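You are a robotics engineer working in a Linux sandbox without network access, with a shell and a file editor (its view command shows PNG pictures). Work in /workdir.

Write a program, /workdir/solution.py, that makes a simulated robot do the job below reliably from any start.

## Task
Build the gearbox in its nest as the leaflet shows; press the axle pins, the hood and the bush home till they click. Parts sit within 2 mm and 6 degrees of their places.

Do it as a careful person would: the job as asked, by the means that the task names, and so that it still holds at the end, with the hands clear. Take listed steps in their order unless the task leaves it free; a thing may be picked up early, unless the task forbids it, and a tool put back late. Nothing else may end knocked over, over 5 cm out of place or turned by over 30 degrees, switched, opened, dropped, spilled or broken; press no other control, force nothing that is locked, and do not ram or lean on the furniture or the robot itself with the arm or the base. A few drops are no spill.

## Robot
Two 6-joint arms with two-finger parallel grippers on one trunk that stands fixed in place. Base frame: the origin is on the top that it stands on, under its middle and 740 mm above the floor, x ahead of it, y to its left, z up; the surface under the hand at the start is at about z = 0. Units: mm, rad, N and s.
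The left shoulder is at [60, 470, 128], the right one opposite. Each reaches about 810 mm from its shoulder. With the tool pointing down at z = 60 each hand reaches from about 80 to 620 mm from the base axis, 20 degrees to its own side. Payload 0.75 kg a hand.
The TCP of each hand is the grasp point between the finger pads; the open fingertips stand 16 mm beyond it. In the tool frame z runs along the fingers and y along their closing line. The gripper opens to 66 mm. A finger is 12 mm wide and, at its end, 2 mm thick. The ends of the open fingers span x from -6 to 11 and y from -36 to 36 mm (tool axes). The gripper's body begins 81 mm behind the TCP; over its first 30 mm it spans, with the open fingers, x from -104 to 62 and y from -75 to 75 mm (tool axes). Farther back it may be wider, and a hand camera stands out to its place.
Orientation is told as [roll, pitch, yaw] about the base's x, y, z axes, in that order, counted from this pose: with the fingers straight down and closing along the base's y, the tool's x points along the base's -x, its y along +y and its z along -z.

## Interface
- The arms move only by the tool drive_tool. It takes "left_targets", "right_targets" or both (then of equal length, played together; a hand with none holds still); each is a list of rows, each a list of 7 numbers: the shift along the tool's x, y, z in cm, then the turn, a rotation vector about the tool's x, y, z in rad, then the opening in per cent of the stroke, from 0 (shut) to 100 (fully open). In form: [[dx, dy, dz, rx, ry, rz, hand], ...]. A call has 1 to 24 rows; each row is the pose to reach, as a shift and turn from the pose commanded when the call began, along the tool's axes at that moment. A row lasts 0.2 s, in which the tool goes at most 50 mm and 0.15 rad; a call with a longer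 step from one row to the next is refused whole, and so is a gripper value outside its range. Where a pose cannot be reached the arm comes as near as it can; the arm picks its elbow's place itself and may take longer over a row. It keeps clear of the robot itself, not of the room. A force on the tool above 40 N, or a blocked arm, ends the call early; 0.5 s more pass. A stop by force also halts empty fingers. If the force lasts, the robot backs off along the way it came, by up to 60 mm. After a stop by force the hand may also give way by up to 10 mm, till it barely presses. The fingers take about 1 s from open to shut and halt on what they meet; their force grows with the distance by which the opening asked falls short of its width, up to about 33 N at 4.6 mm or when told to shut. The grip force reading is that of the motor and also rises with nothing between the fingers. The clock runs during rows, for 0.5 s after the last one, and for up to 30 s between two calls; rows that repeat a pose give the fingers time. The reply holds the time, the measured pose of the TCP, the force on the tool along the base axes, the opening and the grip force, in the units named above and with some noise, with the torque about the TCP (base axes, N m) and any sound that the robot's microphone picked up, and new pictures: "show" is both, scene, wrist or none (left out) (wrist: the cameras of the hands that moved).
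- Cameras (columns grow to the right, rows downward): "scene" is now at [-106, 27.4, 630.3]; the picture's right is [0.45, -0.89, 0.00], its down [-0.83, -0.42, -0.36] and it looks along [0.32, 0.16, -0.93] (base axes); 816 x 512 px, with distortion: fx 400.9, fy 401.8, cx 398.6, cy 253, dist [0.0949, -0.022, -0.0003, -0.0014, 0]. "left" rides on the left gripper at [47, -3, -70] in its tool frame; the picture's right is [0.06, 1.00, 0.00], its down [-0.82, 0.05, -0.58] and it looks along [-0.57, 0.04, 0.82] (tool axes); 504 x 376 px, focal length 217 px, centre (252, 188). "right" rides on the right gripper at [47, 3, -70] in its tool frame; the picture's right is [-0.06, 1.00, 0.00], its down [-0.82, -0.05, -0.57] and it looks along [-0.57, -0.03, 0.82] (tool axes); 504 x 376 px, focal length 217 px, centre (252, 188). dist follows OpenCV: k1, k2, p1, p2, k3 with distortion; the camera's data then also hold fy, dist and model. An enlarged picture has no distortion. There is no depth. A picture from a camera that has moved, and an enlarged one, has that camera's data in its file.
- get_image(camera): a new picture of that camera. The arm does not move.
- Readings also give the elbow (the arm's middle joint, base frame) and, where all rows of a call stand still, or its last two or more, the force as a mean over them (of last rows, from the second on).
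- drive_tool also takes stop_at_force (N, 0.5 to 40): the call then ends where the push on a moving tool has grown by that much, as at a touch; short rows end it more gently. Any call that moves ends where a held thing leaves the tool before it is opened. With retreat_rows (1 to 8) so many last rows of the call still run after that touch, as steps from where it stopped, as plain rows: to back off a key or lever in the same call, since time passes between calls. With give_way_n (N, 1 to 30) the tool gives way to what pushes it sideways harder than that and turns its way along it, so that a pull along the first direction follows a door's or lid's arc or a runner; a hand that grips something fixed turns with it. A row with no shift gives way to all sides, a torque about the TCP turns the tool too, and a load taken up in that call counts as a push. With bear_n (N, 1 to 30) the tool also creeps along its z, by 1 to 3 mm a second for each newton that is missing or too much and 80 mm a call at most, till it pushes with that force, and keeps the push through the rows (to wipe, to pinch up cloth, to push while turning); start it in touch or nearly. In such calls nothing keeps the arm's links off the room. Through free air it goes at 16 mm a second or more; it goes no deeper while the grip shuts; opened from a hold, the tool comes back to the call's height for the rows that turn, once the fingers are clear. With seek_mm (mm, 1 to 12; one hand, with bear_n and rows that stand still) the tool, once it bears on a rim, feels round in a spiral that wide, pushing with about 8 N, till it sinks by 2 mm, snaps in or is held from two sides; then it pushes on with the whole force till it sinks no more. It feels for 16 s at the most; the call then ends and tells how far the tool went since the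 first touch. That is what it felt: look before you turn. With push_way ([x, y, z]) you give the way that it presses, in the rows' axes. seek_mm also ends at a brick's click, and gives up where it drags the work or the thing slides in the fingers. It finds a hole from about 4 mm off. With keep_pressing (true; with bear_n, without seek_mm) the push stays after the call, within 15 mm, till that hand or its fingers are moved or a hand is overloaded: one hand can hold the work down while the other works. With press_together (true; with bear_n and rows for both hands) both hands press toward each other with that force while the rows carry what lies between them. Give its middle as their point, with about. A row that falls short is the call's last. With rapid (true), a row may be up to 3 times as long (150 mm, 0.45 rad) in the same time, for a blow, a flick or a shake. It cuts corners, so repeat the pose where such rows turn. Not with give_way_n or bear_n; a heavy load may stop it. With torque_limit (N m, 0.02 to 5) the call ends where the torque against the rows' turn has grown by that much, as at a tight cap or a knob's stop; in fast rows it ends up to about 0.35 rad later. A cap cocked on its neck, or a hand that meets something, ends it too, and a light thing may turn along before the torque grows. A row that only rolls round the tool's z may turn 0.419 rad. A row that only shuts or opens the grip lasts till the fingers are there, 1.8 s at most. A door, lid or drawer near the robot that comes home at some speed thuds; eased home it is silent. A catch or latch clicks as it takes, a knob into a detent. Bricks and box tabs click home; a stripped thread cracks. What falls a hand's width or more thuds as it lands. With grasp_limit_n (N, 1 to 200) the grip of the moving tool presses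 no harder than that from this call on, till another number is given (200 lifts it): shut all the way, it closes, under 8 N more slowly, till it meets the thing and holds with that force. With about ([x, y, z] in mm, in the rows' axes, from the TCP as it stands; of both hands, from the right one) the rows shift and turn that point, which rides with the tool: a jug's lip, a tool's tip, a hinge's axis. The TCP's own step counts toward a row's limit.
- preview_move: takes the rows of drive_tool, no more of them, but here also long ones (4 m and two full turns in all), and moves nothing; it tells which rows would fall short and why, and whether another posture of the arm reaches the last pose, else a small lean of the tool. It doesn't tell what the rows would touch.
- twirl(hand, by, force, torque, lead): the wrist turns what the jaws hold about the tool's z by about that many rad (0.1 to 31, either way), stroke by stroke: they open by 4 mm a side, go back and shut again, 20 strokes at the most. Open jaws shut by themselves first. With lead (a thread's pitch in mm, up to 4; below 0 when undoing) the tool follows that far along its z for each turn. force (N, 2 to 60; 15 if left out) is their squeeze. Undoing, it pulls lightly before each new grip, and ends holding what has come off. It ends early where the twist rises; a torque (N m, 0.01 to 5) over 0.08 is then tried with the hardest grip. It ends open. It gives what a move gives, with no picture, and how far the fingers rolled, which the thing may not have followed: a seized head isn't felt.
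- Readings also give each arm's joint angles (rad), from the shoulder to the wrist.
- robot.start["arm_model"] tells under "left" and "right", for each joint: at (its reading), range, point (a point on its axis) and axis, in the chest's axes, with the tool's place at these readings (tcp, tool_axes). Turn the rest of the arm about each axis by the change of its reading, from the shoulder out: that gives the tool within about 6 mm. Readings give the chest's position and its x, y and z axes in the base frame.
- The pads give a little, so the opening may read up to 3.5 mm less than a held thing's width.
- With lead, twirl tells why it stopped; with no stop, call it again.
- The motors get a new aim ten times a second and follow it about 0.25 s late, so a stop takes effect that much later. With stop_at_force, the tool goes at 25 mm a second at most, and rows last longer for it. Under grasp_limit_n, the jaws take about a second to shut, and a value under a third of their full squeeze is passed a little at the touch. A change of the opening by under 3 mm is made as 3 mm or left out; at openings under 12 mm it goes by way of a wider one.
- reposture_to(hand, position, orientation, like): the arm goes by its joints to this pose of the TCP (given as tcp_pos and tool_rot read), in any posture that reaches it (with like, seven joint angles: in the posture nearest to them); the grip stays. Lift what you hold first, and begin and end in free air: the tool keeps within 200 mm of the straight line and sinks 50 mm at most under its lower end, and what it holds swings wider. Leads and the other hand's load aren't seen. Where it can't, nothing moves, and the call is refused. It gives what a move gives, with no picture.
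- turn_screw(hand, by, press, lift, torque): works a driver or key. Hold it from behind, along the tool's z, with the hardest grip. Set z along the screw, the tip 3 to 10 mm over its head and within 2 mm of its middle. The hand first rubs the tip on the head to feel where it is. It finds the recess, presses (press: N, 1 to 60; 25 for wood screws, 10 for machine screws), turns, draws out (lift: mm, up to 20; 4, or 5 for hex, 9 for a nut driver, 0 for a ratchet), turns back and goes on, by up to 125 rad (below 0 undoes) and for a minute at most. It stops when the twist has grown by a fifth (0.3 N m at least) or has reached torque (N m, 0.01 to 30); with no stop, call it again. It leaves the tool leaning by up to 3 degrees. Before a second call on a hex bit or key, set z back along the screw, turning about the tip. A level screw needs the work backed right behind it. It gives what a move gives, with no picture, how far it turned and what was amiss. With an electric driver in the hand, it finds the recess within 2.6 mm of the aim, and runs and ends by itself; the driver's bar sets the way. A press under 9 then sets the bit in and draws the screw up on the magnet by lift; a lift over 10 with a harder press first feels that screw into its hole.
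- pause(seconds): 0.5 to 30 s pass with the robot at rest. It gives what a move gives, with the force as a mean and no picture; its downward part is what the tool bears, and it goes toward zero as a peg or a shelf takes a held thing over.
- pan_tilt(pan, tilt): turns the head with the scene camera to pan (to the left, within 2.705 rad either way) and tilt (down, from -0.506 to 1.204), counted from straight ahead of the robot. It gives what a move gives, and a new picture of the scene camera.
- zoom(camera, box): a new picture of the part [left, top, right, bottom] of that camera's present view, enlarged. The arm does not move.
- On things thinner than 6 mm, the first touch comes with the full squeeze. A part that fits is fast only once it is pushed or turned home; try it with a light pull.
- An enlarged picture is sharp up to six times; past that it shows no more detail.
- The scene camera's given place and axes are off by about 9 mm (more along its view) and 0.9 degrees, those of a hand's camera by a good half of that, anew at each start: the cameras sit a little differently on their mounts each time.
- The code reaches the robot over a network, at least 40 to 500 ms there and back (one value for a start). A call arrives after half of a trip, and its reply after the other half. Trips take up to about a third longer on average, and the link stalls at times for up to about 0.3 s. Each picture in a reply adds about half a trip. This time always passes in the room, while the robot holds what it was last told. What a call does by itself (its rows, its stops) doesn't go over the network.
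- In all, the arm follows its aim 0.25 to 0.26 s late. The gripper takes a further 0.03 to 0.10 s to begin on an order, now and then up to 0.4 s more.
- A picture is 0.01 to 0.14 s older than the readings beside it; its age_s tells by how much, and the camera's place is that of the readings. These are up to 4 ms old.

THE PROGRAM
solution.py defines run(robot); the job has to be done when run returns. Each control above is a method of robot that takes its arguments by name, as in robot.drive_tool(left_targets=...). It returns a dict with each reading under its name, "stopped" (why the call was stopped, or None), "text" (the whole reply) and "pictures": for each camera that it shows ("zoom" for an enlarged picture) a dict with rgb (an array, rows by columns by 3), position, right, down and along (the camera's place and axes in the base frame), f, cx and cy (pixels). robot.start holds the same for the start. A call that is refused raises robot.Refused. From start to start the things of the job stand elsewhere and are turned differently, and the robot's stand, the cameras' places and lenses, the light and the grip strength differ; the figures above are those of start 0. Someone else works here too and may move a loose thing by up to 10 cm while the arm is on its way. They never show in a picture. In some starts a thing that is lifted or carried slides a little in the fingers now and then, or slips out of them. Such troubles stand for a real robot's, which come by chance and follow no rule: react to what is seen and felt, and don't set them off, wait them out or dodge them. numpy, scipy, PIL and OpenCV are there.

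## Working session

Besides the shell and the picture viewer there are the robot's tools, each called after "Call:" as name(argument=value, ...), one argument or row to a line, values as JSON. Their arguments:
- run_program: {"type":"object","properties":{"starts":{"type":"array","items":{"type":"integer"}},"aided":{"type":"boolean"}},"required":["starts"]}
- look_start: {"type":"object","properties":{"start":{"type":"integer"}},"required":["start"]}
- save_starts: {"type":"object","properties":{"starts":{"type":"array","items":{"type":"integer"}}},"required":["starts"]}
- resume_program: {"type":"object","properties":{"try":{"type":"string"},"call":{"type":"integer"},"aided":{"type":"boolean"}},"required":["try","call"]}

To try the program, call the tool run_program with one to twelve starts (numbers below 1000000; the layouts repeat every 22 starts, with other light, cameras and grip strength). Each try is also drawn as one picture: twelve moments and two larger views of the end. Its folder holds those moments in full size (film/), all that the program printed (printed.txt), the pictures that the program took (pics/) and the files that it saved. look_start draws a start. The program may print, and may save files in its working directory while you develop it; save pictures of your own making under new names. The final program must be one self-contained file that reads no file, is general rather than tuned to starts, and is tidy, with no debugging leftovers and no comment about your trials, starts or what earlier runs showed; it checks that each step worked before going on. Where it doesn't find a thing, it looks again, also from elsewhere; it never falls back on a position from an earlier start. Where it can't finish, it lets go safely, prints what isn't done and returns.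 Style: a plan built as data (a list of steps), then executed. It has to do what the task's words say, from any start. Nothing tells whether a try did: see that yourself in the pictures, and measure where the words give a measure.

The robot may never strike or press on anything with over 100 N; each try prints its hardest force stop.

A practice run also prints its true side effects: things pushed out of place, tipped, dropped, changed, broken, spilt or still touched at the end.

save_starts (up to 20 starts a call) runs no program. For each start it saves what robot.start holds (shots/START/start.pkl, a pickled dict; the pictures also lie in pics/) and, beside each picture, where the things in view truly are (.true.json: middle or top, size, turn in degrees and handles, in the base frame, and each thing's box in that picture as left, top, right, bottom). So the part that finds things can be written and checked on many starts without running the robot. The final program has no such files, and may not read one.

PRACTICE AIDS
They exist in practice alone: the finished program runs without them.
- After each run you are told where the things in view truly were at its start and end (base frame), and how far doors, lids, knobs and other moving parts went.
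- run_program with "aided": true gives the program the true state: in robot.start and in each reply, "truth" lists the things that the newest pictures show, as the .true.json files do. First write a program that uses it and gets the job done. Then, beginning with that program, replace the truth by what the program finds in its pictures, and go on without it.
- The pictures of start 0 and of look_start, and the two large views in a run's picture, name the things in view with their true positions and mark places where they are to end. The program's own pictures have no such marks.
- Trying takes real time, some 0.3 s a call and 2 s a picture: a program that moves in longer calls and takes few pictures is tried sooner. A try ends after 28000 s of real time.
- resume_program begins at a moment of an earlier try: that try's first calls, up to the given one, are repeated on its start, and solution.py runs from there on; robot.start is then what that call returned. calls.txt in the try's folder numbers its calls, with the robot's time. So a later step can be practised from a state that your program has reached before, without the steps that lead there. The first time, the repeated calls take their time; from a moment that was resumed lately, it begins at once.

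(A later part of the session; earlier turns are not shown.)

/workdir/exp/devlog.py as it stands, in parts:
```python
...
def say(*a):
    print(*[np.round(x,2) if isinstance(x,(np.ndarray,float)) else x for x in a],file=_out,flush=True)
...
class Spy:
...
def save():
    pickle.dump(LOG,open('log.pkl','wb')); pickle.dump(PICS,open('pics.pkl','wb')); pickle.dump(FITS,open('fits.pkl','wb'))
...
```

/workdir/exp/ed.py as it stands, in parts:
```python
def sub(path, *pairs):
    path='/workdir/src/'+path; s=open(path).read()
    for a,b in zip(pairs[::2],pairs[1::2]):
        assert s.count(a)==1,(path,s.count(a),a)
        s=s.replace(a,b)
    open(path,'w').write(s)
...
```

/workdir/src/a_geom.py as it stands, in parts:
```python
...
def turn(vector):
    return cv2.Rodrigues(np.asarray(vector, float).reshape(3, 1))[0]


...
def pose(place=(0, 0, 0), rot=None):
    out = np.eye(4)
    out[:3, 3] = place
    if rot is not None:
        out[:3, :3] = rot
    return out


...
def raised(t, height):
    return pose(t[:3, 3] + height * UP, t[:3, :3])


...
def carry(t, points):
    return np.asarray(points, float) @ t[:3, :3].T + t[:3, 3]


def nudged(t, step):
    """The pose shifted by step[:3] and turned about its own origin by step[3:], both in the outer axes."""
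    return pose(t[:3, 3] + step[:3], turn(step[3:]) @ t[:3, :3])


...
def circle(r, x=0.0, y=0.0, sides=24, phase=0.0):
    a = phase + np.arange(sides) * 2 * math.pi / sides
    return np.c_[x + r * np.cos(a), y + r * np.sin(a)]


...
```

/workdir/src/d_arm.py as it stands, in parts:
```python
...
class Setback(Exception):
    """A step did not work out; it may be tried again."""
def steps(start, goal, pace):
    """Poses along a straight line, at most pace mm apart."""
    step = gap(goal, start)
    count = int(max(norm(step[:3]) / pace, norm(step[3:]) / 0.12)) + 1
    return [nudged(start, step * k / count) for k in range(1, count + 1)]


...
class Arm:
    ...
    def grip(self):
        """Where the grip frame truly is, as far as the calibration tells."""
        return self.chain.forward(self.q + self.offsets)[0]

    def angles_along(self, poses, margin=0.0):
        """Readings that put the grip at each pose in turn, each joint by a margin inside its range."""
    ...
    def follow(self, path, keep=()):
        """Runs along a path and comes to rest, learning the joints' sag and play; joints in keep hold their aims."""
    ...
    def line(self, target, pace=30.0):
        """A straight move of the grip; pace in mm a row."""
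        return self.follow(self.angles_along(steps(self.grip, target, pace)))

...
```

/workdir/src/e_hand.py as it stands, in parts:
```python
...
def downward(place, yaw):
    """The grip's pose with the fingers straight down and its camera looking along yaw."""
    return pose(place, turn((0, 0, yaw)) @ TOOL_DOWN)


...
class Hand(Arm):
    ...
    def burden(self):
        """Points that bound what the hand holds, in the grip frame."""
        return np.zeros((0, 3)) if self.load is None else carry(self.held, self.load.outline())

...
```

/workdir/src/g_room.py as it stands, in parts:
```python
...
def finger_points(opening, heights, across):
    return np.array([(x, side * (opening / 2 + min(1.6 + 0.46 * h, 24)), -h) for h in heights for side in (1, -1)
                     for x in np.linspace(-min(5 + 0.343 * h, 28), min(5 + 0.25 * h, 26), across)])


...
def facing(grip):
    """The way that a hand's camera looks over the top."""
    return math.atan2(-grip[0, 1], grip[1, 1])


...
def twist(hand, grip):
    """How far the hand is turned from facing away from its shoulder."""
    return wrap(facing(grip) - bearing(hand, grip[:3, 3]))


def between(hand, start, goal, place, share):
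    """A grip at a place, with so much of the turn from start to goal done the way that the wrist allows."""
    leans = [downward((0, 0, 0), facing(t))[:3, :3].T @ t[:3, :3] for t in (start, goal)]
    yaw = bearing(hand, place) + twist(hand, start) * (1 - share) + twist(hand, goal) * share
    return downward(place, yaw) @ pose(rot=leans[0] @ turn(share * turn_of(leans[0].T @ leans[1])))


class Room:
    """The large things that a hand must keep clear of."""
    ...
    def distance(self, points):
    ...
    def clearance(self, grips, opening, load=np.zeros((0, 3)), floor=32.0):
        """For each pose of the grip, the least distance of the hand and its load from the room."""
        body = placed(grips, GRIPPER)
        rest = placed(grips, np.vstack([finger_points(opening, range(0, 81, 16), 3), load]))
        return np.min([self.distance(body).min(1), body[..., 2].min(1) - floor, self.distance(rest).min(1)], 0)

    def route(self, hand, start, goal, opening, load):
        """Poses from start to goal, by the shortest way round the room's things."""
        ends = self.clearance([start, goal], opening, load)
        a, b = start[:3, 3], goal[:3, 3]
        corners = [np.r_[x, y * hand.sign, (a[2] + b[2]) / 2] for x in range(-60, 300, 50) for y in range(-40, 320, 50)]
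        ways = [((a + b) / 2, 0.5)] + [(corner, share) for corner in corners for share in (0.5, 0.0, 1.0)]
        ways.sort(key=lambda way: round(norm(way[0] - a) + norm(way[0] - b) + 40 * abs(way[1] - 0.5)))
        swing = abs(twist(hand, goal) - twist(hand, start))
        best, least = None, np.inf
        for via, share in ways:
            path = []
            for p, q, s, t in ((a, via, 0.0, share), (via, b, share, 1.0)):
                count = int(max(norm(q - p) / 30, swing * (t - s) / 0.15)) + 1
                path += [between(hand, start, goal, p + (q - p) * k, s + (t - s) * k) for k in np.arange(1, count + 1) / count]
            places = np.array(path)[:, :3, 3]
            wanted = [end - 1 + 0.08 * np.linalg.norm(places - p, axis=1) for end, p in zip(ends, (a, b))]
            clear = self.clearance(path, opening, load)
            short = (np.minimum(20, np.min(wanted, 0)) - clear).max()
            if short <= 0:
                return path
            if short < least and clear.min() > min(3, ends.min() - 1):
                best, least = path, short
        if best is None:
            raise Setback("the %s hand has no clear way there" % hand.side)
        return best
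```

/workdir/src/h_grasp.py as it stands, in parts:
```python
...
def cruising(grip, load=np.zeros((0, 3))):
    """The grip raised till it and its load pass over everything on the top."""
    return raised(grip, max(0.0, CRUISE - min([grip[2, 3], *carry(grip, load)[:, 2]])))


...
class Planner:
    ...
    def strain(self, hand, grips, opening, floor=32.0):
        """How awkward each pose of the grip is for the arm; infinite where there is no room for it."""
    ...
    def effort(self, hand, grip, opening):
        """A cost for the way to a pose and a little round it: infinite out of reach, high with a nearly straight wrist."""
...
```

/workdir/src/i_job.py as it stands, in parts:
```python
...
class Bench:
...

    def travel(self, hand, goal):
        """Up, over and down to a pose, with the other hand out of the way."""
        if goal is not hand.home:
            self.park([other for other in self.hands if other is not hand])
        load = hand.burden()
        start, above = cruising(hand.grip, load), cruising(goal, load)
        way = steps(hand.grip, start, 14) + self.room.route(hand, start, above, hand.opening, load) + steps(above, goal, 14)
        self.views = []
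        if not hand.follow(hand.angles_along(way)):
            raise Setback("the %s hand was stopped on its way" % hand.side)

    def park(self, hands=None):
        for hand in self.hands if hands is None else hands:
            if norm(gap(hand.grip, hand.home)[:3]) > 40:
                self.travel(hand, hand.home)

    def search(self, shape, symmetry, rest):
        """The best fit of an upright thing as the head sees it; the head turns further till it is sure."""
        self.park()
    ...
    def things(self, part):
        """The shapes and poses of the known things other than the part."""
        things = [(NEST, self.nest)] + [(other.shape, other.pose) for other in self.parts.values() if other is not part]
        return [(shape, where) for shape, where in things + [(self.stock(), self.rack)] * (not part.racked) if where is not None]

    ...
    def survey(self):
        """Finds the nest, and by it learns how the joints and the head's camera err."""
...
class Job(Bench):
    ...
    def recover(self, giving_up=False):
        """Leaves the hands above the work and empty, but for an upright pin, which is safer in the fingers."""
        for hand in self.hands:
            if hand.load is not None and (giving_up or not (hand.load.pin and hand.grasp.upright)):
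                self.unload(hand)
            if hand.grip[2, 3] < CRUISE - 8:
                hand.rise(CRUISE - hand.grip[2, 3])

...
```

Call:
resume_program(
  try="049_start166",
  call=205,
  aided=true,
)

```text
start 166: the program ran to its end; ended at 239 s after 6 calls; force stops 0; side effects: none; picture: runs/051_start166/film.png
truly, at the start (base frame, mm): gear housing middle [290.0, -105.0, 19.0], turned 80.0 degrees; white gear middle [251.0, 292.0, 18.0], turned 99.0 degrees; yellow gear middle [241.0, 351.0, 18.0], turned 99.0 degrees; red gear middle [261.0, 233.0, 18.0], turned 99.0 degrees; output gear middle [85.0, 92.0, 19.0], turned 21.0 degrees; worm motor middle [338.0, -293.0, 14.0], turned -164.0 degrees; motor driver board middle [118.0, -15.0, 15.0], turned -26.0 degrees; gearbox hood middle [-52.0, 221.0, 10.0], turned 164.0 degrees; output bush middle [227.0, 116.0, 6.0], turned 90.0 degrees; gear parts board middle [207.0, 285.0, 9.0], turned 99.0 degrees; housing parts board middle [228.0, -223.0, 6.0], turned 103.0 degrees
truly, at the end (base frame, mm): gear housing middle [290.0, -105.0, 19.0], turned 80.0 degrees; white gear middle [251.0, 292.0, 18.0], turned 99.0 degrees; yellow gear middle [241.0, 351.0, 18.0], turned 99.0 degrees; red gear middle [261.0, 233.0, 18.0], turned 99.0 degrees; output gear middle [81.0, 113.0, 15.0], turned 36.0 degrees; worm motor middle [338.0, -293.0, 14.0], turned -164.0 degrees; motor driver board middle [226.0, -16.0, 7.0], turned 0.0 degrees; axle pin middle [178.0, 244.0, 17.0], turned 99.0 degrees; axle pin middle [172.0, 279.0, 17.0], turned 99.0 degrees; gearbox hood middle [-52.0, 221.0, 10.0], turned 164.0 degrees; output bush middle [227.0, 116.0, 6.0], turned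 90.0 degrees; gear parts board middle [207.0, 285.0, 9.0], turned 99.0 degrees; housing parts board middle [228.0, -223.0, 6.0], turned 103.0 degrees; gearbox leaflet middle [-173.0, -140.0, 133.0], turned 93.0 degrees
clock: 238.3
left_tcp_pos: [75.6, 88.9, 76.4]
left_tool_rot: [0.44, 0.358, -2.381]
left_wrist_force: [0.0, -1.3, 0.5]
left_torque: [-0.04, 0.02, -0.02]
left_opening: 17.9
left_finger_force: 0.0
left_joint angles: [1.81, 0.215, 0.0, 1.93, -0.627, 1.127, -0.339]
left_elbow: [31.1, 351.9, 408.8]
left hand out of reach, approached as far as the arm can: row 2 (row 2: the arm would meet the robot's body; short by 16.0 mm and 0.07 rad)
right_tcp_pos: [294.4, -304.8, 219.1]
right_tool_rot: [0.051, 0.033, 0.604]
right_wrist_force: [-0.1, 1.0, -0.3]
right_torque: [0.01, 0.02, 0.03]
right_opening: 65.9
right_finger_force: 0.0
right_joint angles: [0.579, -0.215, 0.0, 1.836, 0.051, 1.555, -0.026]
right_elbow: [55.2, -472.9, 434.1]
left joints allow a turn about the tool's z of: [2.618, 0.0]
chest position: [-0.2, -0.0, 128.1]
chest axes: [[1.0, 0.0, 0.0], [0.0, 1.0, 0.0], [0.0, 0.0, 1.0]]
head pan, tilt: [-0.552, 1.199]
x every row is in reach
mx every row is in reach
y left hand would fall short: row 1, 2, 3, 4, 5, 6 (row 1: the arm would meet the robot's body; short by 5.0 mm and 0.0 rad; no clear posture reaches the last pose from here; it does with the tool turned by [-0.227, 0.017, -0.14] rad about the base axes)
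my every row is in reach
z left hand would fall short: row 1, 2, 3, 4, 5, 6 (row 1: the arm would meet the robot's body; short by 4.0 mm and 0.0 rad; no clear posture reaches the last pose from here; it does with the tool turned by [-0.175, -0.175, -0.087] rad about the base axes)
mz every row is in reach
```

```bash
cd /workdir && cat src/h_grasp.py; sed -n 1,94p src/d_arm.py
```

```text
# ---------------------------------------------------------------- choosing how to take a part

LEANS = np.arange(-7, 6) * 0.17
BULK = np.vstack([
    box_points((-33, 28), (-75, 75), (-115, -97), (5, 13, 2)),
    box_points((30, 59), (-12, 12), (-112, -95), (4, 3, 2)),
    box_points((-106, -60), (-24, 24), (-160, -125), (5, 5, 3)),
])


class Grasp:
    """How a hand takes a part, and the pose of the grip, seat, that puts it where it is to go.

    In the part's frame, pick is the grip's pose round the part as it lies, hold the one that the shut jaws
    will give, and way leads from there into the open.
    """

    def __init__(self, hand, hold, pick, way, width, opening, seat, cost):
        self.hand, self.hold, self.pick, self.way = hand, hold, pick, way
        self.width, self.opening, self.seat, self.cost = width, opening, seat, cost
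        self.upright = unit(way)[2] > 0.999


def cruising(grip, load=np.zeros((0, 3))):
    """The grip raised till it and its load pass over everything on the top."""
    return raised(grip, max(0.0, CRUISE - min([grip[2, 3], *carry(grip, load)[:, 2]])))


def crowding(grips, opening, clutter):
    """A cost for fingertips that come near to the top or to other things."""
    tips = placed(grips, np.vstack([finger_points(o, (2.5, 4.5, 7, 10, 14, 18, 23), 6) for o in (opening, opening - 4)]))
    near = np.minimum(clutter.query(tips, distance_upper_bound=4)[0], tips[..., 2] - 1).min(1)
    return np.square(np.maximum(3.5 - near, 0))


def stooping(grips, opening, clutter):
    """The same for the rest of a hand that leans far over."""
    points = placed(grips, np.vstack([finger_points(opening, range(30, 91, 6), 6), BULK]))
    near = np.minimum(clutter.query(points, distance_upper_bound=12)[0], points[..., 2] - 2).min(1)
    return np.where(near > 5, np.square(np.maximum(12 - near, 0) / 3), np.inf)


def jaw_span(points, slack):
    """Where the two pads, made larger by slack, meet points given in the grip frame."""
    x, y, depth = points.T
    between = (depth < slack) & (x < 5 - 0.19 * depth + slack) & (x > 0.343 * depth - 5 - slack)
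    y, toe = y[between], 0.1 * np.minimum(depth[between], 0)
    return np.array([(y - toe).min(initial=99), (y + toe).max(initial=-99)])


def pinches(part, clutter):
    """Grips round a part however it lies, as (pose, width, cost): the best for each way that the fingers may point."""
    centre = carry(part.pose, part.shape.middle)
    cloud, out = carry(part.pose, part.shape.cloud()) - centre, []
    axes = np.c_[circle(1), np.zeros(24)] if part.round else np.vstack([np.eye(3), -np.eye(3)])
    for closing in axes @ part.pose[:3, :3].T:
        side = unit(np.cross(UP, closing))
        for lean in LEANS if abs(closing[2]) < (0.14 if part.round else 0.45) else []:
            rot, found = np.c_[side, closing, np.cross(side, closing)] @ turn((0, lean, 0)), []
            points = cloud @ rot
            for tip in lattice(np.eye(3)[[0, 2]], (9, 9), (3, 1.5)):
                core, least, most = (jaw_span(points - tip, slack) for slack in (-3, -1.5, 1.5))
                width = most[1] - most[0]
                if np.abs(most - least).sum() < 1.2 and 3 < width < STROKE - 7:
                    grip = pose(centre + rot @ (tip + [0, most.mean(), 0]), rot)
                    cost = norm(tip) / 5 + min(np.abs(most - core).sum(), 3) + 3 * crowding([grip], width + 9, clutter)[0]
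                    found.append((grip, width, cost))
            out += sorted(found, key=lambda pinch: pinch[2])[:1]
    return out


class Planner:
    def __init__(self, robot, hands, room):
        self.robot, self.hands, self.room = robot, hands, room
        self.misses = []

    def strain(self, hand, grips, opening, floor=32.0):
        """How awkward each pose of the grip is for the arm; infinite where there is no room for it."""
        grips = np.array(grips)
        clear = np.min([self.room.clearance(pose(z * UP) @ grips, opening, floor=floor) for z in (0, 25, 55)], 0)
        reach = np.linalg.norm(placed(grips, np.array([[0, 0, -200.0]]))[:, 0, :2] - hand.base, axis=1)
        twists = np.abs([twist(hand, grip) for grip in grips])
        cost = np.square(np.maximum(20 - clear, 0) / 5) + np.square(np.maximum(reach - 500, 0) / 25)
        cost += np.square(np.arccos(-np.maximum(grips[:, 2, 2], -1)) / 0.4) + 0.3 * twists ** 2 + (twists / 2.6) ** 8
        return np.where((clear > 2) & (reach < 600) & (twists < 2.95), cost, np.inf)

    def effort(self, hand, grip, opening):
        """A cost for the way to a pose and a little round it: infinite out of reach, high with a nearly straight wrist."""
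        try:
            way = self.room.route(hand, cruising(hand.grip), cruising(grip), opening, np.zeros((0, 3)))
            way += [raised(cruising(grip), 20)]
            way += [nudged(grip, np.r_[x, y, 0, 0, 0, 0.02 * x]) for x, y in ((0, 0), (3, 0), (0, 3), (-3, 0), (0, -3))]
            path = hand.angles_along(way, 0.06)
            bend, rows = min(q[WRIST] for q in path), hand.rows_for(path[:-7:len(path) // 17 + 1] + path[-7:], opening)
            if bend > 0.15 and "fall short" not in self.robot.preview_move(**rows)["text"]:
                return np.interp(bend, (0.15, 0.3, 0.6), (40, 10, 0))
        except (Setback, self.robot.Refused):
            pass
        return np.inf

    def easiest(self, options, where, most=60):
        """The grasp of least cost that the arm reaches, on a thing in this pose."""
        best, least, efforts = None, np.inf, {}
        for grasp in options:
            apart = [gap(where @ grasp.pick, missed) / [10, 10, 10, 0.15, 0.15, 0.15] for missed in self.misses]
            grasp.cost += 6 * sum(norm(step) < 1 for step in apart)
        for grasp in sorted(options, key=lambda option: option.cost)[:most]:
            for grip in [where @ grasp.pick] + [grasp.seat] * (grasp.seat is not None):
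                key = (grasp.hand.side, grip.round(2).tobytes())
                if grasp.cost < least and key not in efforts:
                    efforts[key] = self.effort(grasp.hand, grip, grasp.opening)
                grasp.cost += efforts.get(key, 0)
            if grasp.cost < least:
                best, least = grasp, grasp.cost
        return best

    def choose(self, part, clutter, seat=None, hands=None):
        """The easiest grasp of a part among the clutter; with a seat, one that also serves to put it there."""
        options, turns = [], part.turns()
        way = (min(part.shape.high[2] - part.hold, 10) + 4) * UP
        rolls = (0,) if part.round or part.long else (0, -0.17, 0.17, -0.3, 0.3)
        for hold, cost in part.holds():
            picks = [(t @ hold, t @ hold @ pose(rot=turn((roll, 0, 0)))) for t in turns for roll in rolls]
            takes = [part.pose @ pick for _, pick in picks]
            puts = [None] if seat is None else [seat @ t @ hold for t in turns]
            near_take = 1.5 * crowding(takes, part.opening, clutter) + np.tile(np.square(np.array(rolls) / 0.13), len(turns))
            near_put = 0 if seat is None else (1.5 if part.round else 0.2) * crowding(puts, part.width + 5, clutter)
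            for hand in hands or self.hands:
                taking = near_take + self.strain(hand, takes, part.opening)
                putting = np.zeros(1) if seat is None else near_put + self.strain(hand, puts, part.width + 5)
                options += [Grasp(hand, *picks[i], way, part.width, part.opening, puts[j], cost + taking[i] + putting[j])
                            for i in np.argsort(taking)[:3] for j in np.argsort(putting)[:3]]
        return self.easiest(options, part.pose)

    def upending(self, part, clutter, place):
        """The grasp that sets a fallen part down at a place as near to upright as a hand can turn it."""
        turnings, options = [], []
        for grip, width, cost in pinches(part, clutter):
            hold, cost = inv(part.pose) @ grip, cost + stooping([grip], width + 9, clutter)[0]
            for lean in LEANS if np.isfinite(cost) else []:
                put = pitched(downward((0, 0, 0), 0), lean)
                where = put @ inv(hold)
                rest = -carry(where, part.shape.cloud())[:, 2].min()
                height = max(rest, 2 + 5 * abs(math.sin(lean)), 11 - carry(put, BULK)[:, 2].min())
                fault = np.interp(tilt_of(where) * (1 + 8 * part.pin), (0.2, 0.7, math.pi), (0, 3, 76)) + 0.15 * (height - rest)
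                fault += (carry(where, part.shape.middle)[2] + rest) / 5
                turnings.append((hold, width, raised(put, height), cost + fault))
        for hold, width, put, cost in sorted(turnings, key=lambda turning: turning[3])[:80]:
            grips = np.array([part.pose @ hold] + [flat_pose(*place, yaw) @ put for yaw in np.arange(12) * math.pi / 6])
            near, way = stooping(grips[1:], width + 9, clutter), -min(part.shape.radius + 6, 26) * hold[:3, 2]
            for hand in self.hands:
                outward = grips[:, :2, 2] * unit(grips[:, :2, 3] - hand.base)
                strain = self.strain(hand, grips, width + 9, -20) + 8 * np.square(outward.sum(1))
                putting = near + strain[0] + 0.3 * strain[1:]
                options += [Grasp(hand, hold, hold, way, width, width + 9, grips[1 + j], cost + putting[j])
                            for j in np.argsort(putting)[:3]]
        return self.easiest(options, part.pose, 200)

    def vantage(self, place):
        """A hand, and a pose of its grip from which its camera overlooks a place."""
        options = []
        for hand in self.hands:
            for back in (10, 50, 90):
                grips = [downward((*place[:2], CRUISE + 10), yaw) @ pose((back, 0, 0)) for yaw in np.arange(12) * math.pi / 6]
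                options += [Grasp(hand, grip, grip, UP, 0, STROKE, None, cost + back / 20)
                            for grip, cost in zip(grips, self.strain(hand, grips, STROKE))]
        return self.easiest(options, np.eye(4))


# ---------------------------------------------------------------- the arms

STROKE = 66.0
TCP_TO_TIP = pose((2.5, 0, 16))
JOINTS = [0, 1, 3, 4, 5, 6]
BASE, SHOULDER, WRIST = 0, 1, 4
JOINT_SETS = [np.flatnonzero([(n >> j) & 1 for j in range(6)]) for n in range(1, 64)]
PLAY = np.array([3.4, 22.0, 9.0, 2.4, 4.2, 2.2]) * 1e-3
SAG = np.array([0.0, -7.0, 0.0, 8.0, 0.0, -4.0]) * 1e-3
JITTER = np.array([1.0, 2.0, 4.0, 2.2, 3.0, 3.0]) * 1e-3
STIFFNESS = np.array([90.0, 150.0, 200.0, 130.0, 60.0, 20.0]) * 1e3


class Setback(Exception):
    """A step did not work out; it may be tried again."""


def steps(start, goal, pace):
    """Poses along a straight line, at most pace mm apart."""
    step = gap(goal, start)
    count = int(max(norm(step[:3]) / pace, norm(step[3:]) / 0.12)) + 1
    return [nudged(start, step * k / count) for k in range(1, count + 1)]


class Ear:
    """Counts the catches that are heard to take, and those heard to let go."""

    def __init__(self):
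        self.clicks = self.pops = 0

    def hear(self, reply):
        heard = str(reply.get("heard"))
        self.clicks += heard.count("snap") + heard.count("click")
        self.pops += heard.count("pop")


class Chain:
    """Kinematics of one arm, from the joint angles to the grip frame."""

    def __init__(self, model, chest):
        self.rest = np.array(model["at"])[JOINTS]
        self.range = np.array(model["range"])[JOINTS]
        self.points = np.array(model["point"])[JOINTS] + chest
        self.axes = unit(np.array(model["axis"])[JOINTS])
        tool = Rotation.from_matrix(np.array(model["tool_axes"]).T).as_matrix()
        self.end = pose(np.array(model["tcp"]) + chest, tool) @ TCP_TO_TIP

    def forward(self, q):
        rot, shift = np.eye(3), np.zeros(3)
        axes, points = np.zeros((6, 3)), np.zeros((6, 3))
        for j in range(6):
            axes[j], points[j] = rot @ self.axes[j], rot @ self.points[j] + shift
            rot = rot @ turn(self.axes[j] * (q[j] - self.rest[j]))
            shift = points[j] - rot @ self.points[j]
        end = pose(shift, rot) @ self.end
        return end, np.vstack([np.cross(axes, end[:3, 3] - points).T, axes.T])

    def solve(self, target, q):
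        """Joint angles near q for a pose, or None."""
        scale = np.array([1, 1, 1, 200, 200, 200.0])
        for _ in range(25):
            end, jac = self.forward(q)
            miss = gap(target, end) * scale
            if np.abs(miss).max() < 0.005:
                return q
            jac = jac * scale[:, None]
            step = np.linalg.solve(jac.T @ jac + np.eye(6) * 4, jac.T @ miss)
            q = q + step * min(1.0, 0.4 / np.abs(step).max())
        return None


class Arm:
    """One arm, steered in joint space against the play that friction gives each joint."""

    def __init__(self, robot, side, ear):
        self.robot, self.side, self.ear = robot, side, ear
        self.chain = Chain(robot.start["arm_model"][side], np.array(robot.start["chest position"]))
        self.offsets, self.bias = np.zeros(6), np.zeros(6)
        self.jaws = STROKE
        self.take(robot.start)
        self.aim = self.q.copy()
        self.play = PLAY.copy()
        self.doubt = np.tile(np.diag([0.01 ** 2, 0.002 ** 2]), (6, 1, 1))

    def take(self, reply):
        self.reply = reply
        tool = Rotation.from_euler("xyz", reply[self.side + "_tool_rot"]).as_matrix() @ TOOL_DOWN
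        self.q = np.array(reply[self.side + "_joint angles"])[JOINTS]
        self.told = pose(reply[self.side + "_tcp_pos"], tool) @ TCP_TO_TIP
        self.sense(pose(self.told[:3, 3] + self.bias[:3] + tool @ self.bias[3:], tool))
        self.opening = float(reply[self.side + "_opening"])
        self.force = np.array(reply[self.side + "_wrist_force"], float)
```

```bash
cd /workdir && ./final && cat > /tmp/q.py <<'EOF'
from dev import *
room=Room()
def tip(p,r): return pose(p,Rotation.from_euler("xyz",r).as_matrix()@TOOL_DOWN)@TCP_TO_TIP
for name,g in (('176',tip([64.1,81.2,47.4],[0.553,0.255,-2.404])),('176+22y',tip([64.1,81.2,47.4],[0.553,0.255,-2.404])@pose((0,22,0))),('205',tip([75.6,88.9,76.4],[0.44,0.358,-2.381]))):
    pts=np.vstack([GRIPPER,finger_points(18,range(0,81,16),3)]); w=carry(g,pts); d=room.distance(w); k=np.argsort(d)[:3]
    print(name,'axes',g[:3,:3].T.round(2).tolist(),'facing',round(facing(g),2),'clear',room.clearance([g],18).round(1))
    for i in k: print('   ',pts[i].round(),w[i].round(),d[i].round(1))
print(MAST_LEAN)
EOF
./r /tmp/q.py; grep -n "MAST_LEAN" src/*.py | head; cat src/e_hand.py | sed -n 1,103p
```

```text
176 axes [[0.72, 0.65, 0.25], [0.47, -0.72, 0.51], [0.51, -0.24, -0.82]] facing -2.56 clear [28.2]
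    [-106.   24. -125.] [-54.  23. 123.] 28.2
    [ -60.   24. -125.] [-22.  53. 135.] 31.0
    [-28.  33. -80.] [ 29.  57. 110.] 31.5
176+22y axes [[0.72, 0.65, 0.25], [0.47, -0.72, 0.51], [0.51, -0.24, -0.82]] facing -2.56 clear [9.6]
    [-106.   24. -125.] [-44.   7. 134.] 9.6
    [ -60.   24. -125.] [-11.  37. 146.] 16.2
    [-106.   24. -160.] [-62.  16. 163.] 18.0
205 axes [[0.68, 0.65, 0.35], [0.52, -0.76, 0.4], [0.52, -0.09, -0.85]] facing -2.54 clear [5.]
    [-106.   24. -125.] [-39.  14. 142.] 5.0
    [-106.   24. -160.] [-58.  17. 172.] 11.8
    [ -60.   24. -125.] [ -8.  43. 158.] 23.7
0.4
src/c_models.py:16:LEAFLET_SLOPE, MAST_LEAN = math.radians(60), 0.4
src/c_models.py:137:    return shape.loft([(circle(20, MAST_LEAN * (100 - z), 0, 8), z) for z in (100, 560)], NAVY).done()
src/g_room.py:66:        gaps.append(np.hypot(x + MAST_LEAN * np.maximum(z - 100, 0), y) * 0.95 - 20)


# ---------------------------------------------------------------- hands with their cameras

OFFSET_SPREAD = np.array([0.03, 0.02, 0.02, 0.06, 0.04, 0.04])


def downward(place, yaw):
    """The grip's pose with the fingers straight down and its camera looking along yaw."""
    return pose(place, turn((0, 0, yaw)) @ TOOL_DOWN)


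def pitched(grip, pitch):
    return grip @ pose(rot=turn((0, pitch, 0)))


def in_axes(t, *sigmas):
    """Information of errors that are independent along and about the axes of a pose."""
    rot = np.kron(np.eye(2), t[:3, :3])
    return rot @ spread(*sigmas) @ rot.T


class Hand(Arm):
    def __init__(self, robot, side, ear):
        super().__init__(robot, side, ear)
        self.sign = 1 if side == "left" else -1
        self.base = np.array([60.0, 470.0 * self.sign])
        self.home = downward((300, 300 * self.sign, 200), -0.6 * self.sign)
        self.load = self.held = self.grasp = None
        self.sightings = []
        view = View(robot.start["pictures"][side])
        self.nominal = self.mount = inv(self.told) @ view.read
        self.pairs = [(0.2 * np.eye(6), np.zeros(6))]
        view.frame = self.mount
        fingers, home = finger_shape(self.opening), np.eye(4)
        guesses = sweep(fingers, [home], lattice(np.eye(3), (19.5, 19.5, 19.5), (1.5, 1.5, 1.5)), view, 3)
        fit = best_of(refine(fingers, g, [view], spread(9, 9, 9, 0.01, 0.01, 0.01), anchor=home) for g in guesses)
        self.mount = inv(fit.pose) @ self.mount
        self.whole, self.gain = view, balance(view)

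    def send(self, aims):
        done = super().send(aims)
        if self.load is not None and not self.fills(self.grasp.width):
            part, where = self.load, self.grip @ self.held
            self.load, part.pose, part.fell = None, None, where[:3, 3]
            raise Setback("the %s slipped out of the fingers" % part.name)
        return done

    def fills(self, width):
        """Whether the shut jaws have something of this width between them."""
        return max(width - 4.5, 1.2) < self.opening < width + 1.5

    def burden(self):
        """Points that bound what the hand holds, in the grip frame."""
        return np.zeros((0, 3)) if self.load is None else carry(self.held, self.load.outline())

    def look(self, point=None, span=None):
        """A picture from the hand: all of it, or enlarged to show span mm round a point."""
        if point is None:
            reply = self.robot.get_image(camera=self.side)
        else:
            whole = self.whole
            whole.frame = self.grip @ self.mount
            pixel, depth = whole.project(point)
            size = np.array([whole.width, whole.height])
            box = np.round(size * np.clip(span * whole.f / depth / whole.height, 1 / 6, 1))
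            corner = np.round(np.clip(pixel - box / 2, 0, size - box))
            reply = self.robot.zoom(camera=self.side, box=[int(v) for v in np.r_[corner, corner + box]])
        view = View(reply["pictures"][self.side if point is None else "zoom"])
        self.ear.hear(reply)
        self.reconcile(view.read @ inv(self.nominal))
        self.gain = balance(view) if self.gain is None else self.gain
        view.grip, view.q, view.gain = self.grip, self.q, self.gain
        view.frame = view.grip @ self.mount
        view.covers = [(MAST, np.eye(4))]
        view.cover(finger_shape(self.opening + 0.6, 70), view.grip)
        return view

    def reconcile(self, read):
        """Takes the pose that came with a picture, and learns how far the readings of the TCP lie off such poses."""
        self.pairs.append((np.c_[np.eye(3), read[:3, :3]], read[:3, 3] - self.told[:3, 3]))
        self.bias = np.linalg.lstsq(*(np.concatenate(column) for column in zip(*self.pairs)), rcond=None)[0]
        self.sense(read)

    def looks(self, point, span):
        return [self.look(), self.look(point, span)]


def calibrate(hands, nest):
    """Fits each arm's joint offsets, and the nest's pose, to all sightings of the nest."""

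    def misses(x):
        where = flat_pose(*x[12:])
        out = [x[:12] / np.tile(OFFSET_SPREAD, 2), gap(where, nest)[[0, 1, 2, 5]] / [12, 12, 1.5, 0.05]]
        for hand, offsets in zip(hands, (x[:6], x[6:12])):
            for q, seen in hand.sightings:
                out.append(gap(hand.chain.forward(q + offsets)[0] @ seen, where) / [0.5, 0.5, 0.5, 0.008, 0.008, 0.004])
        return np.concatenate(out)

    start = np.r_[hands[0].offsets, hands[1].offsets, nest[:3, 3], yaw_of(nest)]
    x = least_squares(misses, start, loss="soft_l1", f_scale=2.0, x_scale="jac").x
    hands[0].offsets, hands[1].offsets = x[:6], x[6:12]
    return flat_pose(*x[12:])
```

```bash
cd /workdir && grep -n "def circle" -A5 src/a_geom.py; cat > /tmp/p.py <<'EOF'
from ed import *
sub('g_room.py',
'''    def route(self, hand, start, goal, opening, load):
        """Poses from start to goal, by the shortest way round the room's things."""
''',
'''    def roomier(self, grip, opening, load):
        """The pose a short level step from a grip that gives the hand most room."""
        ways = [[pose((*share * step, 0)) @ grip for share in (0.3, 0.6, 1.0)] for step in circle(30)]
        return max(ways, key=lambda way: self.clearance(way, opening, load).sum())[-1]

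    def route(self, hand, start, goal, opening, load, margin=20):
        """Poses from start to goal, by the shortest way that keeps a margin from the room's things."""
''',
"            short = (np.minimum(20, np.min(wanted, 0)) - clear).max()\n",
"            short = (np.minimum(margin, np.min(wanted, 0)) - clear).max()\n")
between('i_job.py', "    def travel(self, hand, goal):", "    def park(self, hands=None):",
'''    def travel(self, hand, goal):
        """Up, over and down to a pose; a hand that the robot's body holds up backs off and goes round it more widely."""
        if goal is not hand.home:
            self.park([other for other in self.hands if other is not hand])
        self.views, load = [], hand.burden()
        for margin in (20, 35, 50):
            start, above = cruising(hand.grip, load), cruising(goal, load)
            over = self.room.route(hand, start, above, hand.opening, load, margin)
            if hand.follow(hand.angles_along(steps(hand.grip, start, 14) + over + steps(above, goal, 14))):
                return
            if "meet the robot's body" not in hand.reply["text"]:
                break
            note("BACK OFF", margin, hand.grip[:3, 3], self.room.clearance([hand.grip, hand.told], hand.opening, load))  #dev
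            hand.line(cruising(hand.grip, load), pace=14)
            hand.line(self.room.roomier(cruising(hand.grip, load), hand.opening, load), pace=10)
        raise Setback("the %s hand was stopped on its way" % hand.side)

''')
EOF
./r /tmp/p.py; sed -n 22,48p src/i_job.py; cat exp/ed.py; ls exp shots | tr '\n' ' '
```

```text
87:def circle(r, x=0.0, y=0.0, sides=24, phase=0.0):
88-    a = phase + np.arange(sides) * 2 * math.pi / sides
89-    return np.c_[x + r * np.cos(a), y + r * np.sin(a)]
90-
91-
92-def oblong(length, width, r=0.0, x=0.0, y=0.0, steps=4):
        self.head, self.room, self.parts = Head(robot), Room(), make_parts()
        self.planner = Planner(robot, self.hands, self.room)
        self.nest = self.housing = self.rack = self.bare = None
        self.slots = list(SLOTS)
        self.views = []

    def travel(self, hand, goal):
        """Up, over and down to a pose; a hand that the robot's body holds up backs off and goes round it more widely."""
        if goal is not hand.home:
            self.park([other for other in self.hands if other is not hand])
        self.views, load = [], hand.burden()
        for margin in (20, 35, 50):
            start, above = cruising(hand.grip, load), cruising(goal, load)
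            over = self.room.route(hand, start, above, hand.opening, load, margin)
            if hand.follow(hand.angles_along(steps(hand.grip, start, 14) + over + steps(above, goal, 14))):
                return
            if "meet the robot's body" not in hand.reply["text"]:
                break
            note("BACK OFF", margin, hand.grip[:3, 3], self.room.clearance([hand.grip, hand.told], hand.opening, load))  #dev
            hand.line(cruising(hand.grip, load), pace=14)
            hand.line(self.room.roomier(cruising(hand.grip, load), hand.opening, load), pace=10)
        raise Setback("the %s hand was stopped on its way" % hand.side)

    def park(self, hands=None):
        for hand in self.hands if hands is None else hands:
            if norm(gap(hand.grip, hand.home)[:3]) > 40:
                self.travel(hand, hand.home)
def sub(path, *pairs):
    path='/workdir/src/'+path; s=open(path).read()
    for a,b in zip(pairs[::2],pairs[1::2]):
        assert s.count(a)==1,(path,s.count(a),a)
        s=s.replace(a,b)
    open(path,'w').write(s)
def between(path,a,b,new):
    path='/workdir/src/'+path; s=open(path).read(); i=s.index(a); j=s.index(b,i) if b else len(s)
    open(path,'w').write(s[:i]+new+s[j:])
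exp: armerr.py asm.py base.py boss.py cal3.py calls.py collect.py det0.py det1.py devlog.py drop.py e1.py e10.py e11.py e12.py e13.py e2.py e3.py e4.py e5.py e6.py e7.py e8.py e9.py ed.py fallen.py fing.py fing2.py fing3.py flip.py gearlog headp.py housing.pkl housing.py housing2.pkl housing3.pkl housing3.py kin.py lag1.py lag2.py lag3.py lint.py look.py look2.py nest.pkl nest.py parts.py pindrop.py pinlog.py pins.py plan0.py plot.py q.py ranks.py replay.py show.py show2.py t.py trace.py trace2.py trace3.py trace4.py upend.py wedge.py why.py  shots: 0 1 10 103 11 12 13 14 15 16 17 18 19 2 20 21 3 4 5 6 7 8 9 97 98 
```

```bash
cd /workdir && cat > exp/mast.py <<'EOF'


def run(robot):
    spy=Spy(robot); st=dict(robot.start)
    first=pickle.load(open('/workdir/shots/12/start.pkl','rb')) if 'arm_model' not in st else st
    print('keys','arm_model' in st, list(st.get('pictures',{})))
    st['arm_model']=first['arm_model']
    st['pictures']={c:robot.get_image(camera=c)['pictures'][c] for c in ('left','right','scene')}
    spy.start=st
    try:
        job=Job(spy)
        job.recover(); job.park(); print('escaped',job.hands[0].grip[:3,3].round())
        job.survey()
        rs=np.random.RandomState(1); tally=[0,0,0]
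        for hand in job.hands:
            hand.jaws=18; n=0
            while n<(22 if hand.side=='left' else 10):
                near=n%2==0
                a=rs.uniform(0.2,1.9)*hand.sign; r=rs.uniform(85,135)
                place=(r*np.cos(a),r*np.sin(a),75) if near else (220,rs.choice([30,150,-100])*hand.sign,75)
                g=downward(place,rs.uniform(-np.pi,np.pi))@pose(rot=turn((*rs.uniform(-0.5,0.5,2)*(1 if near else 0.4),0)))
                c=job.room.clearance([g],18)[0]
                if near and not (c<35 and job.room.distance(carry(g,GRIPPER[-24:-12])).min()<45): continue
                if not np.isfinite(job.planner.strain(hand,[g],18)[0]): continue
                try: hand.angles_along([g,raised(g,10)],0.06) if False else None
                except Setback: continue
                home=hand.grip
                if not np.isfinite(job.planner.effort(hand,g,18)) and (near or rs.rand()<0.5): continue
                n+=1
                try: job.travel(hand,g); tally[0]+=1; say('ok',hand.side,near,np.round(place),round(c))
                except Setback as e: tally[1]+=1; say('FAILED',hand.side,near,np.round(place),round(c),e)
            job.park()
        print('tally',tally)
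    except BaseException: say(traceback.format_exc()); raise
    finally: save()
EOF
./build exp/devlog.py exp/mast.py
```

```text
(no output)
```

Call:
resume_program(
  try="049_start166",
  call=205,
  aided=true,
)

```text
start 166: the program ran to its end; ended at 537 s after 149 calls; force stops 0; side effects: none; picture: runs/052_start166/film.png
truly, at the start (base frame, mm): gear housing middle [290.0, -105.0, 19.0], turned 80.0 degrees; white gear middle [251.0, 292.0, 18.0], turned 99.0 degrees; yellow gear middle [241.0, 351.0, 18.0], turned 99.0 degrees; red gear middle [261.0, 233.0, 18.0], turned 99.0 degrees; output gear middle [85.0, 92.0, 19.0], turned 21.0 degrees; worm motor middle [338.0, -293.0, 14.0], turned -164.0 degrees; motor driver board middle [118.0, -15.0, 15.0], turned -26.0 degrees; gearbox hood middle [-52.0, 221.0, 10.0], turned 164.0 degrees; output bush middle [227.0, 116.0, 6.0], turned 90.0 degrees; gear parts board middle [207.0, 285.0, 9.0], turned 99.0 degrees; housing parts board middle [228.0, -223.0, 6.0], turned 103.0 degrees
truly, at the end (base frame, mm): gear housing middle [290.0, -105.0, 19.0], turned 80.0 degrees; white gear middle [251.0, 292.0, 18.0], turned 99.0 degrees; yellow gear middle [241.0, 351.0, 18.0], turned 99.0 degrees; red gear middle [261.0, 233.0, 18.0], turned 99.0 degrees; output gear middle [81.0, 113.0, 15.0], turned 36.0 degrees; worm motor middle [338.0, -293.0, 14.0], turned -164.0 degrees; motor driver board middle [226.0, -16.0, 7.0], turned 0.0 degrees; axle pin middle [184.0, 210.0, 17.0], turned 99.0 degrees; axle pin middle [178.0, 244.0, 17.0], turned 99.0 degrees; axle pin middle [172.0, 279.0, 17.0], turned 99.0 degrees; gearbox hood middle [-29.0, 272.0, 10.0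], turned 162.0 degrees; output bush middle [227.0, 116.0, 6.0], turned 90.0 degrees; gear parts board middle [207.0, 285.0, 9.0], turned 99.0 degrees; housing parts board middle [228.0, -223.0, 6.0], turned 103.0 degrees
keys True []
escaped [299. 299. 201.]
tally [31, 1, 0]
```

```bash
cd /workdir && ./final; d=$(ls -d runs/05*_start166 | tail -1); echo $d; grep -v "  nest\|search\|  res" $d/out.txt | cut -c1-200 | head -70
```

```text
runs/052_start166
ok left True [-13.  88.  75.] 5
ok left False [220 150  75] 128
ok left True [62. 83. 75.] 20
ok left False [220 150  75] 125
ok left True [-24.  93.  75.] 34
ok left False [220  30  75] 125
ok left True [73. 47. 75.] 8
ok left False [220  30  75] 129
ok left True [-33. 112.  75.] 11
ok left False [220  30  75] 121
ok left True [83. 72. 75.] 25
FAILED left False [ 220 -100   75] 129 the left hand cannot reach there
ok left True [ 70. 104.  75.] 20
ok left False [220 150  75] 129
ok left True [94. 44. 75.] 22
ok left False [220 150  75] 135
ok left True [ 26. 128.  75.] 33
ok left False [220 150  75] 128
ok left True [ 39. 121.  75.] 24
ok left False [ 220 -100   75] 125
ok left True [23. 85. 75.] 16
ok left False [ 220 -100   75] 127
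ok right True [ 57. -91.  75.] 20
ok right False [ 220 -150   75] 119
ok right True [  -9. -102.   75.] 15
ok right False [ 220 -150   75] 122
ok right True [ 42. -90.  75.] 30
ok right False [220 -30  75] 125
ok right True [ -10. -115.   75.] 27
ok right False [ 220 -150   75] 124
ok right True [ 96. -57.  75.] 7
ok right False [220 100  75] 128
```

```bash
cd /workdir && grep "  nest \[" runs/052_start166/out.txt; cat > /tmp/q.py <<'EOF'
import re
l=[l for l in open('/workdir/runs/052_start166/out.txt') if l.startswith('  nest [')][-1]
a=re.findall(r'array\(\[([^\]]*)\]',l)
open('/workdir/exp/mast2.py','w').write('''

def run(robot):
    spy=Spy(robot); st=dict(robot.start)
    st['pictures']={c:robot.get_image(camera=c)['pictures'][c] for c in ('left','right','scene')}
    spy.start=st
    try:
        job=Job(spy); hand=job.hands[0]
        hand.offsets=np.array([%s])*1e-3; job.hands[1].offsets=np.array([%s])*1e-3
        hand.jaws=18
        say('clear',job.room.clearance([hand.grip,hand.told],18))
        stuck=hand.grip
        job.recover(); job.park(); print('escaped',hand.grip[:3,3].round())
        for back in (25,15,5):
          for yaw in (0,-1.57,-2.6):
            try:
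                job.travel(hand,nudged(stuck@pose((0,-back,0)),np.r_[0,0,0,0,0,0])); say('there',back,job.room.clearance([hand.grip,hand.told],18))
                job.travel(hand,downward((220,30,60),yaw)); say('ok',yaw)
            except Setback as e: say('FAILED',back,yaw,e)
        job.park()
    except BaseException: say(traceback.format_exc()); raise
    finally: save()
'''%tuple(a))
EOF
python3 /tmp/q.py; ./build exp/devlog.py exp/mast2.py
```

```text
  nest [131.89  21.04  -0.41] 90.93 [array([-28., -12.,  10.,  36.,  22.,  24.]), array([ 25.,   1.,   3., -32., -49.,  22.])]
```

Call:
resume_program(
  try="049_start166",
  call=205,
  aided=true,
)

```text
start 166: the program ran to its end; ended at 378 s after 54 calls; force stops 0; side effects: none; picture: runs/053_start166/film.png
truly, at the start (base frame, mm): gear housing middle [290.0, -105.0, 19.0], turned 80.0 degrees; white gear middle [251.0, 292.0, 18.0], turned 99.0 degrees; yellow gear middle [241.0, 351.0, 18.0], turned 99.0 degrees; red gear middle [261.0, 233.0, 18.0], turned 99.0 degrees; output gear middle [85.0, 92.0, 19.0], turned 21.0 degrees; worm motor middle [338.0, -293.0, 14.0], turned -164.0 degrees; motor driver board middle [118.0, -15.0, 15.0], turned -26.0 degrees; gearbox hood middle [-52.0, 221.0, 10.0], turned 164.0 degrees; output bush middle [227.0, 116.0, 6.0], turned 90.0 degrees; gear parts board middle [207.0, 285.0, 9.0], turned 99.0 degrees; housing parts board middle [228.0, -223.0, 6.0], turned 103.0 degrees
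truly, at the end (base frame, mm): gear housing middle [290.0, -105.0, 19.0], turned 80.0 degrees; white gear middle [251.0, 292.0, 18.0], turned 99.0 degrees; yellow gear middle [241.0, 351.0, 18.0], turned 99.0 degrees; red gear middle [261.0, 233.0, 18.0], turned 99.0 degrees; output gear middle [81.0, 113.0, 15.0], turned 36.0 degrees; worm motor middle [338.0, -293.0, 14.0], turned -164.0 degrees; motor driver board middle [249.0, 35.0, 7.0], turned 0.0 degrees; axle pin middle [178.0, 244.0, 17.0], turned 99.0 degrees; axle pin middle [172.0, 279.0, 17.0], turned 99.0 degrees; gearbox hood middle [-52.0, 221.0, 10.0], turned 164.0 degrees; output bush middle [227.0, 116.0, 6.0], turned 90.0 degrees; gear parts board middle [207.0, 285.0, 9.0], turned 99.0 degrees; housing parts board middle [228.0, -223.0, 6.0], turned 103.0 degrees
escaped [300. 296. 196.]
```

```bash
cd /workdir && ./final; d=$(ls -d runs/05*_start166 | tail -1); echo $d; cat $d/out.txt | cut -c1-200 | head -60
```

```text
runs/053_start166
clear [-5.03  4.99]
   ! 1 drive_tool None None ["left hand out of reach, approached as far as the arm can: row 2 (row 2: the arm would meet the robot's body; short by 16.0 mm and 0.07 rad)"]
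BACK OFF 20 [ 92.49 101.5   62.46] [-4.2   5.72]
there 25 [20.18 30.3 ]
ok 0
there 25 [19.71 30.1 ]
ok -1.57
there 25 [21.24 31.14]
ok -2.6
there 15 [11.33 22.1 ]
ok 0
there 15 [ 9.69 20.03]
ok -1.57
   ! 21 drive_tool None None ["left hand out of reach, approached as far as the arm can: row 11 (row 11: the arm would meet the robot's body; short by 6.0 mm and 0.035 rad)"]
BACK OFF 20 [108.02 131.94  57.43] [20.88  9.46]
there 15 [12.09 22.3 ]
ok -2.6
   ! 26 drive_tool None None ["left hand out of reach, approached as far as the arm can: row 7 (row 7: the arm would meet the robot's body; short by 5.0 mm and 0.017 rad)"]
BACK OFF 20 [143.9   78.61  62.32] [16.53  9.09]
   ! 27 drive_tool None None ["left hand out of reach, approached as far as the arm can: row 1 (row 1: the arm would meet the robot's body; short by 4.0 mm and 0.0 rad)"]
   ! 29 drive_tool None None ["left hand out of reach, approached as far as the arm can: row 3 (row 3: the arm would meet the robot's body; short by 17.0 mm and 0.035 rad)"]
BACK OFF 35 [128.94 107.29  64.95] [19.35  6.79]
there 5 [ 1.13 11.77]
ok 0
there 5 [-0.17  9.96]
   ! 37 drive_tool None None ["left hand out of reach, approached as far as the arm can: row 2 (row 2: the arm would meet the robot's body; short by 11.0 mm and 0.052 rad)"]
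BACK OFF 20 [ 94.29 104.55  60.71] [-2.45  6.53]
ok -1.57
   ! 41 drive_tool None None ["left hand out of reach, approached as far as the arm can: row 7 (row 7: the arm would meet the robot's body; short by 4.0 mm and 0.035 rad)"]
BACK OFF 20 [126.33 108.96  55.03] [17.24  4.96]
   ! 44 drive_tool None None ["left hand out of reach, approached as far as the arm can: row 4 (row 4: the arm would meet the robot's body; short by 29.0 mm and 0.122 rad)"]
BACK OFF 35 [139.08 111.28  60.68] [18.53 11.2 ]
   ! 47 drive_tool None None ["left hand out of reach, approached as far as the arm can: row 3 (row 3: the arm would meet the robot's body; short by 5.0 mm and 0.017 rad)"]
BACK OFF 50 [129.22 120.39  59.18] [20.88 11.74]
FAILED 5 -2.6 the left hand was stopped on its way
```

```bash
cd /workdir && cat > /tmp/p.py <<'EOF'
from ed import *
sub('g_room.py',
"        swing = abs(twist(hand, goal) - twist(hand, start))\n",
"        swing, flare = abs(twist(hand, goal) - twist(hand, start)), 0.08 * (margin / 20) ** 2\n",
"[end - 1 + 0.08 * np.linalg.norm", "[end - 1 + flare * np.linalg.norm")
EOF
./r /tmp/p.py; ./build exp/devlog.py exp/mast2.py
```

```text
(no output)
```

Call:
resume_program(
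  try="049_start166",
  call=205,
  aided=true,
)

```text
start 166: the program ran to its end; ended at 381 s after 53 calls; force stops 0; side effects: none; picture: runs/054_start166/film.png
truly, at the start (base frame, mm): gear housing middle [290.0, -105.0, 19.0], turned 80.0 degrees; white gear middle [251.0, 292.0, 18.0], turned 99.0 degrees; yellow gear middle [241.0, 351.0, 18.0], turned 99.0 degrees; red gear middle [261.0, 233.0, 18.0], turned 99.0 degrees; output gear middle [85.0, 92.0, 19.0], turned 21.0 degrees; worm motor middle [338.0, -293.0, 14.0], turned -164.0 degrees; motor driver board middle [118.0, -15.0, 15.0], turned -26.0 degrees; gearbox hood middle [-52.0, 221.0, 10.0], turned 164.0 degrees; output bush middle [227.0, 116.0, 6.0], turned 90.0 degrees; gear parts board middle [207.0, 285.0, 9.0], turned 99.0 degrees; housing parts board middle [228.0, -223.0, 6.0], turned 103.0 degrees
truly, at the end (base frame, mm): gear housing middle [290.0, -105.0, 19.0], turned 80.0 degrees; white gear middle [251.0, 292.0, 18.0], turned 99.0 degrees; yellow gear middle [241.0, 351.0, 18.0], turned 99.0 degrees; red gear middle [261.0, 233.0, 18.0], turned 99.0 degrees; output gear middle [81.0, 113.0, 15.0], turned 36.0 degrees; worm motor middle [338.0, -293.0, 14.0], turned -164.0 degrees; motor driver board middle [226.0, -16.0, 7.0], turned 0.0 degrees; axle pin middle [178.0, 244.0, 17.0], turned 99.0 degrees; axle pin middle [172.0, 279.0, 17.0], turned 99.0 degrees; gearbox hood middle [-52.0, 221.0, 10.0], turned 164.0 degrees; output bush middle [250.0, 167.0, 6.0], turned 91.0 degrees; gear parts board middle [207.0, 285.0, 9.0], turned 99.0 degrees; housing parts board middle [228.0, -223.0, 6.0], turned 103.0 degrees
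escaped [300. 297. 201.]
```

```bash
cd /workdir && ./final; d=$(ls -d runs/05*_start166 | tail -1); echo $d; grep -v '   !' $d/out.txt | cut -c1-120 | head -60; echo; cat runs/049_start168/printed.txt; ls runs/049_start168/pics | grep png | tail -44 | tr '\n' ' '
```

```text
runs/054_start166
clear [-5.03  4.99]
BACK OFF 20 [ 92.49 101.5   62.46] [-4.2   5.72]
there 25 [21.7  32.01]
ok 0
there 25 [19.65 30.2 ]
ok -1.57
there 25 [21.   31.25]
ok -2.6
there 15 [ 9.89 20.92]
ok 0
there 15 [12.18 22.52]
ok -1.57
BACK OFF 20 [108.74 131.61  57.74] [20.34  9.26]
there 15 [11.7  21.93]
ok -2.6
BACK OFF 20 [143.53  79.73  61.74] [16.79  9.37]
BACK OFF 35 [129.52 107.14  64.  ] [18.83  6.26]
there 5 [ 1.29 11.49]
ok 0
there 5 [ 1.83 12.12]
BACK OFF 20 [ 97.8  110.59  59.06] [-1.76 -0.01]
ok -1.57
BACK OFF 20 [124.13 108.25  60.23] [15.05  3.97]
BACK OFF 35 [137.35 111.68  60.92] [17.66 11.26]
there 5 [ 2.12 10.86]
ok -2.6

Trying to press the hood home: the hood does not go home.
The gearbox is built.
705_right.png 706_zoom.png 714_right.png 715_zoom.png 723_right.png 724_zoom.png 745_right.png 746_zoom.png 752_right.png 753_zoom.png 767_right.png 768_zoom.png 774_right.png 775_zoom.png 791_right.png 792_zoom.png 800_right.png 802_zoom.png 806_right.png 807_zoom.png 813_right.png 814_zoom.png 820_right.png 821_zoom.png 838_right.png 839_zoom.png 846_right.png 847_zoom.png 870_right.png 871_zoom.png 875_right.png 876_zoom.png 883_right.png 884_zoom.png 889_right.png 890_zoom.png 907_right.png 908_zoom.png 927_right.png 928_zoom.png 953_right.png 954_zoom.png 989_right.png 990_zoom.png 
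```

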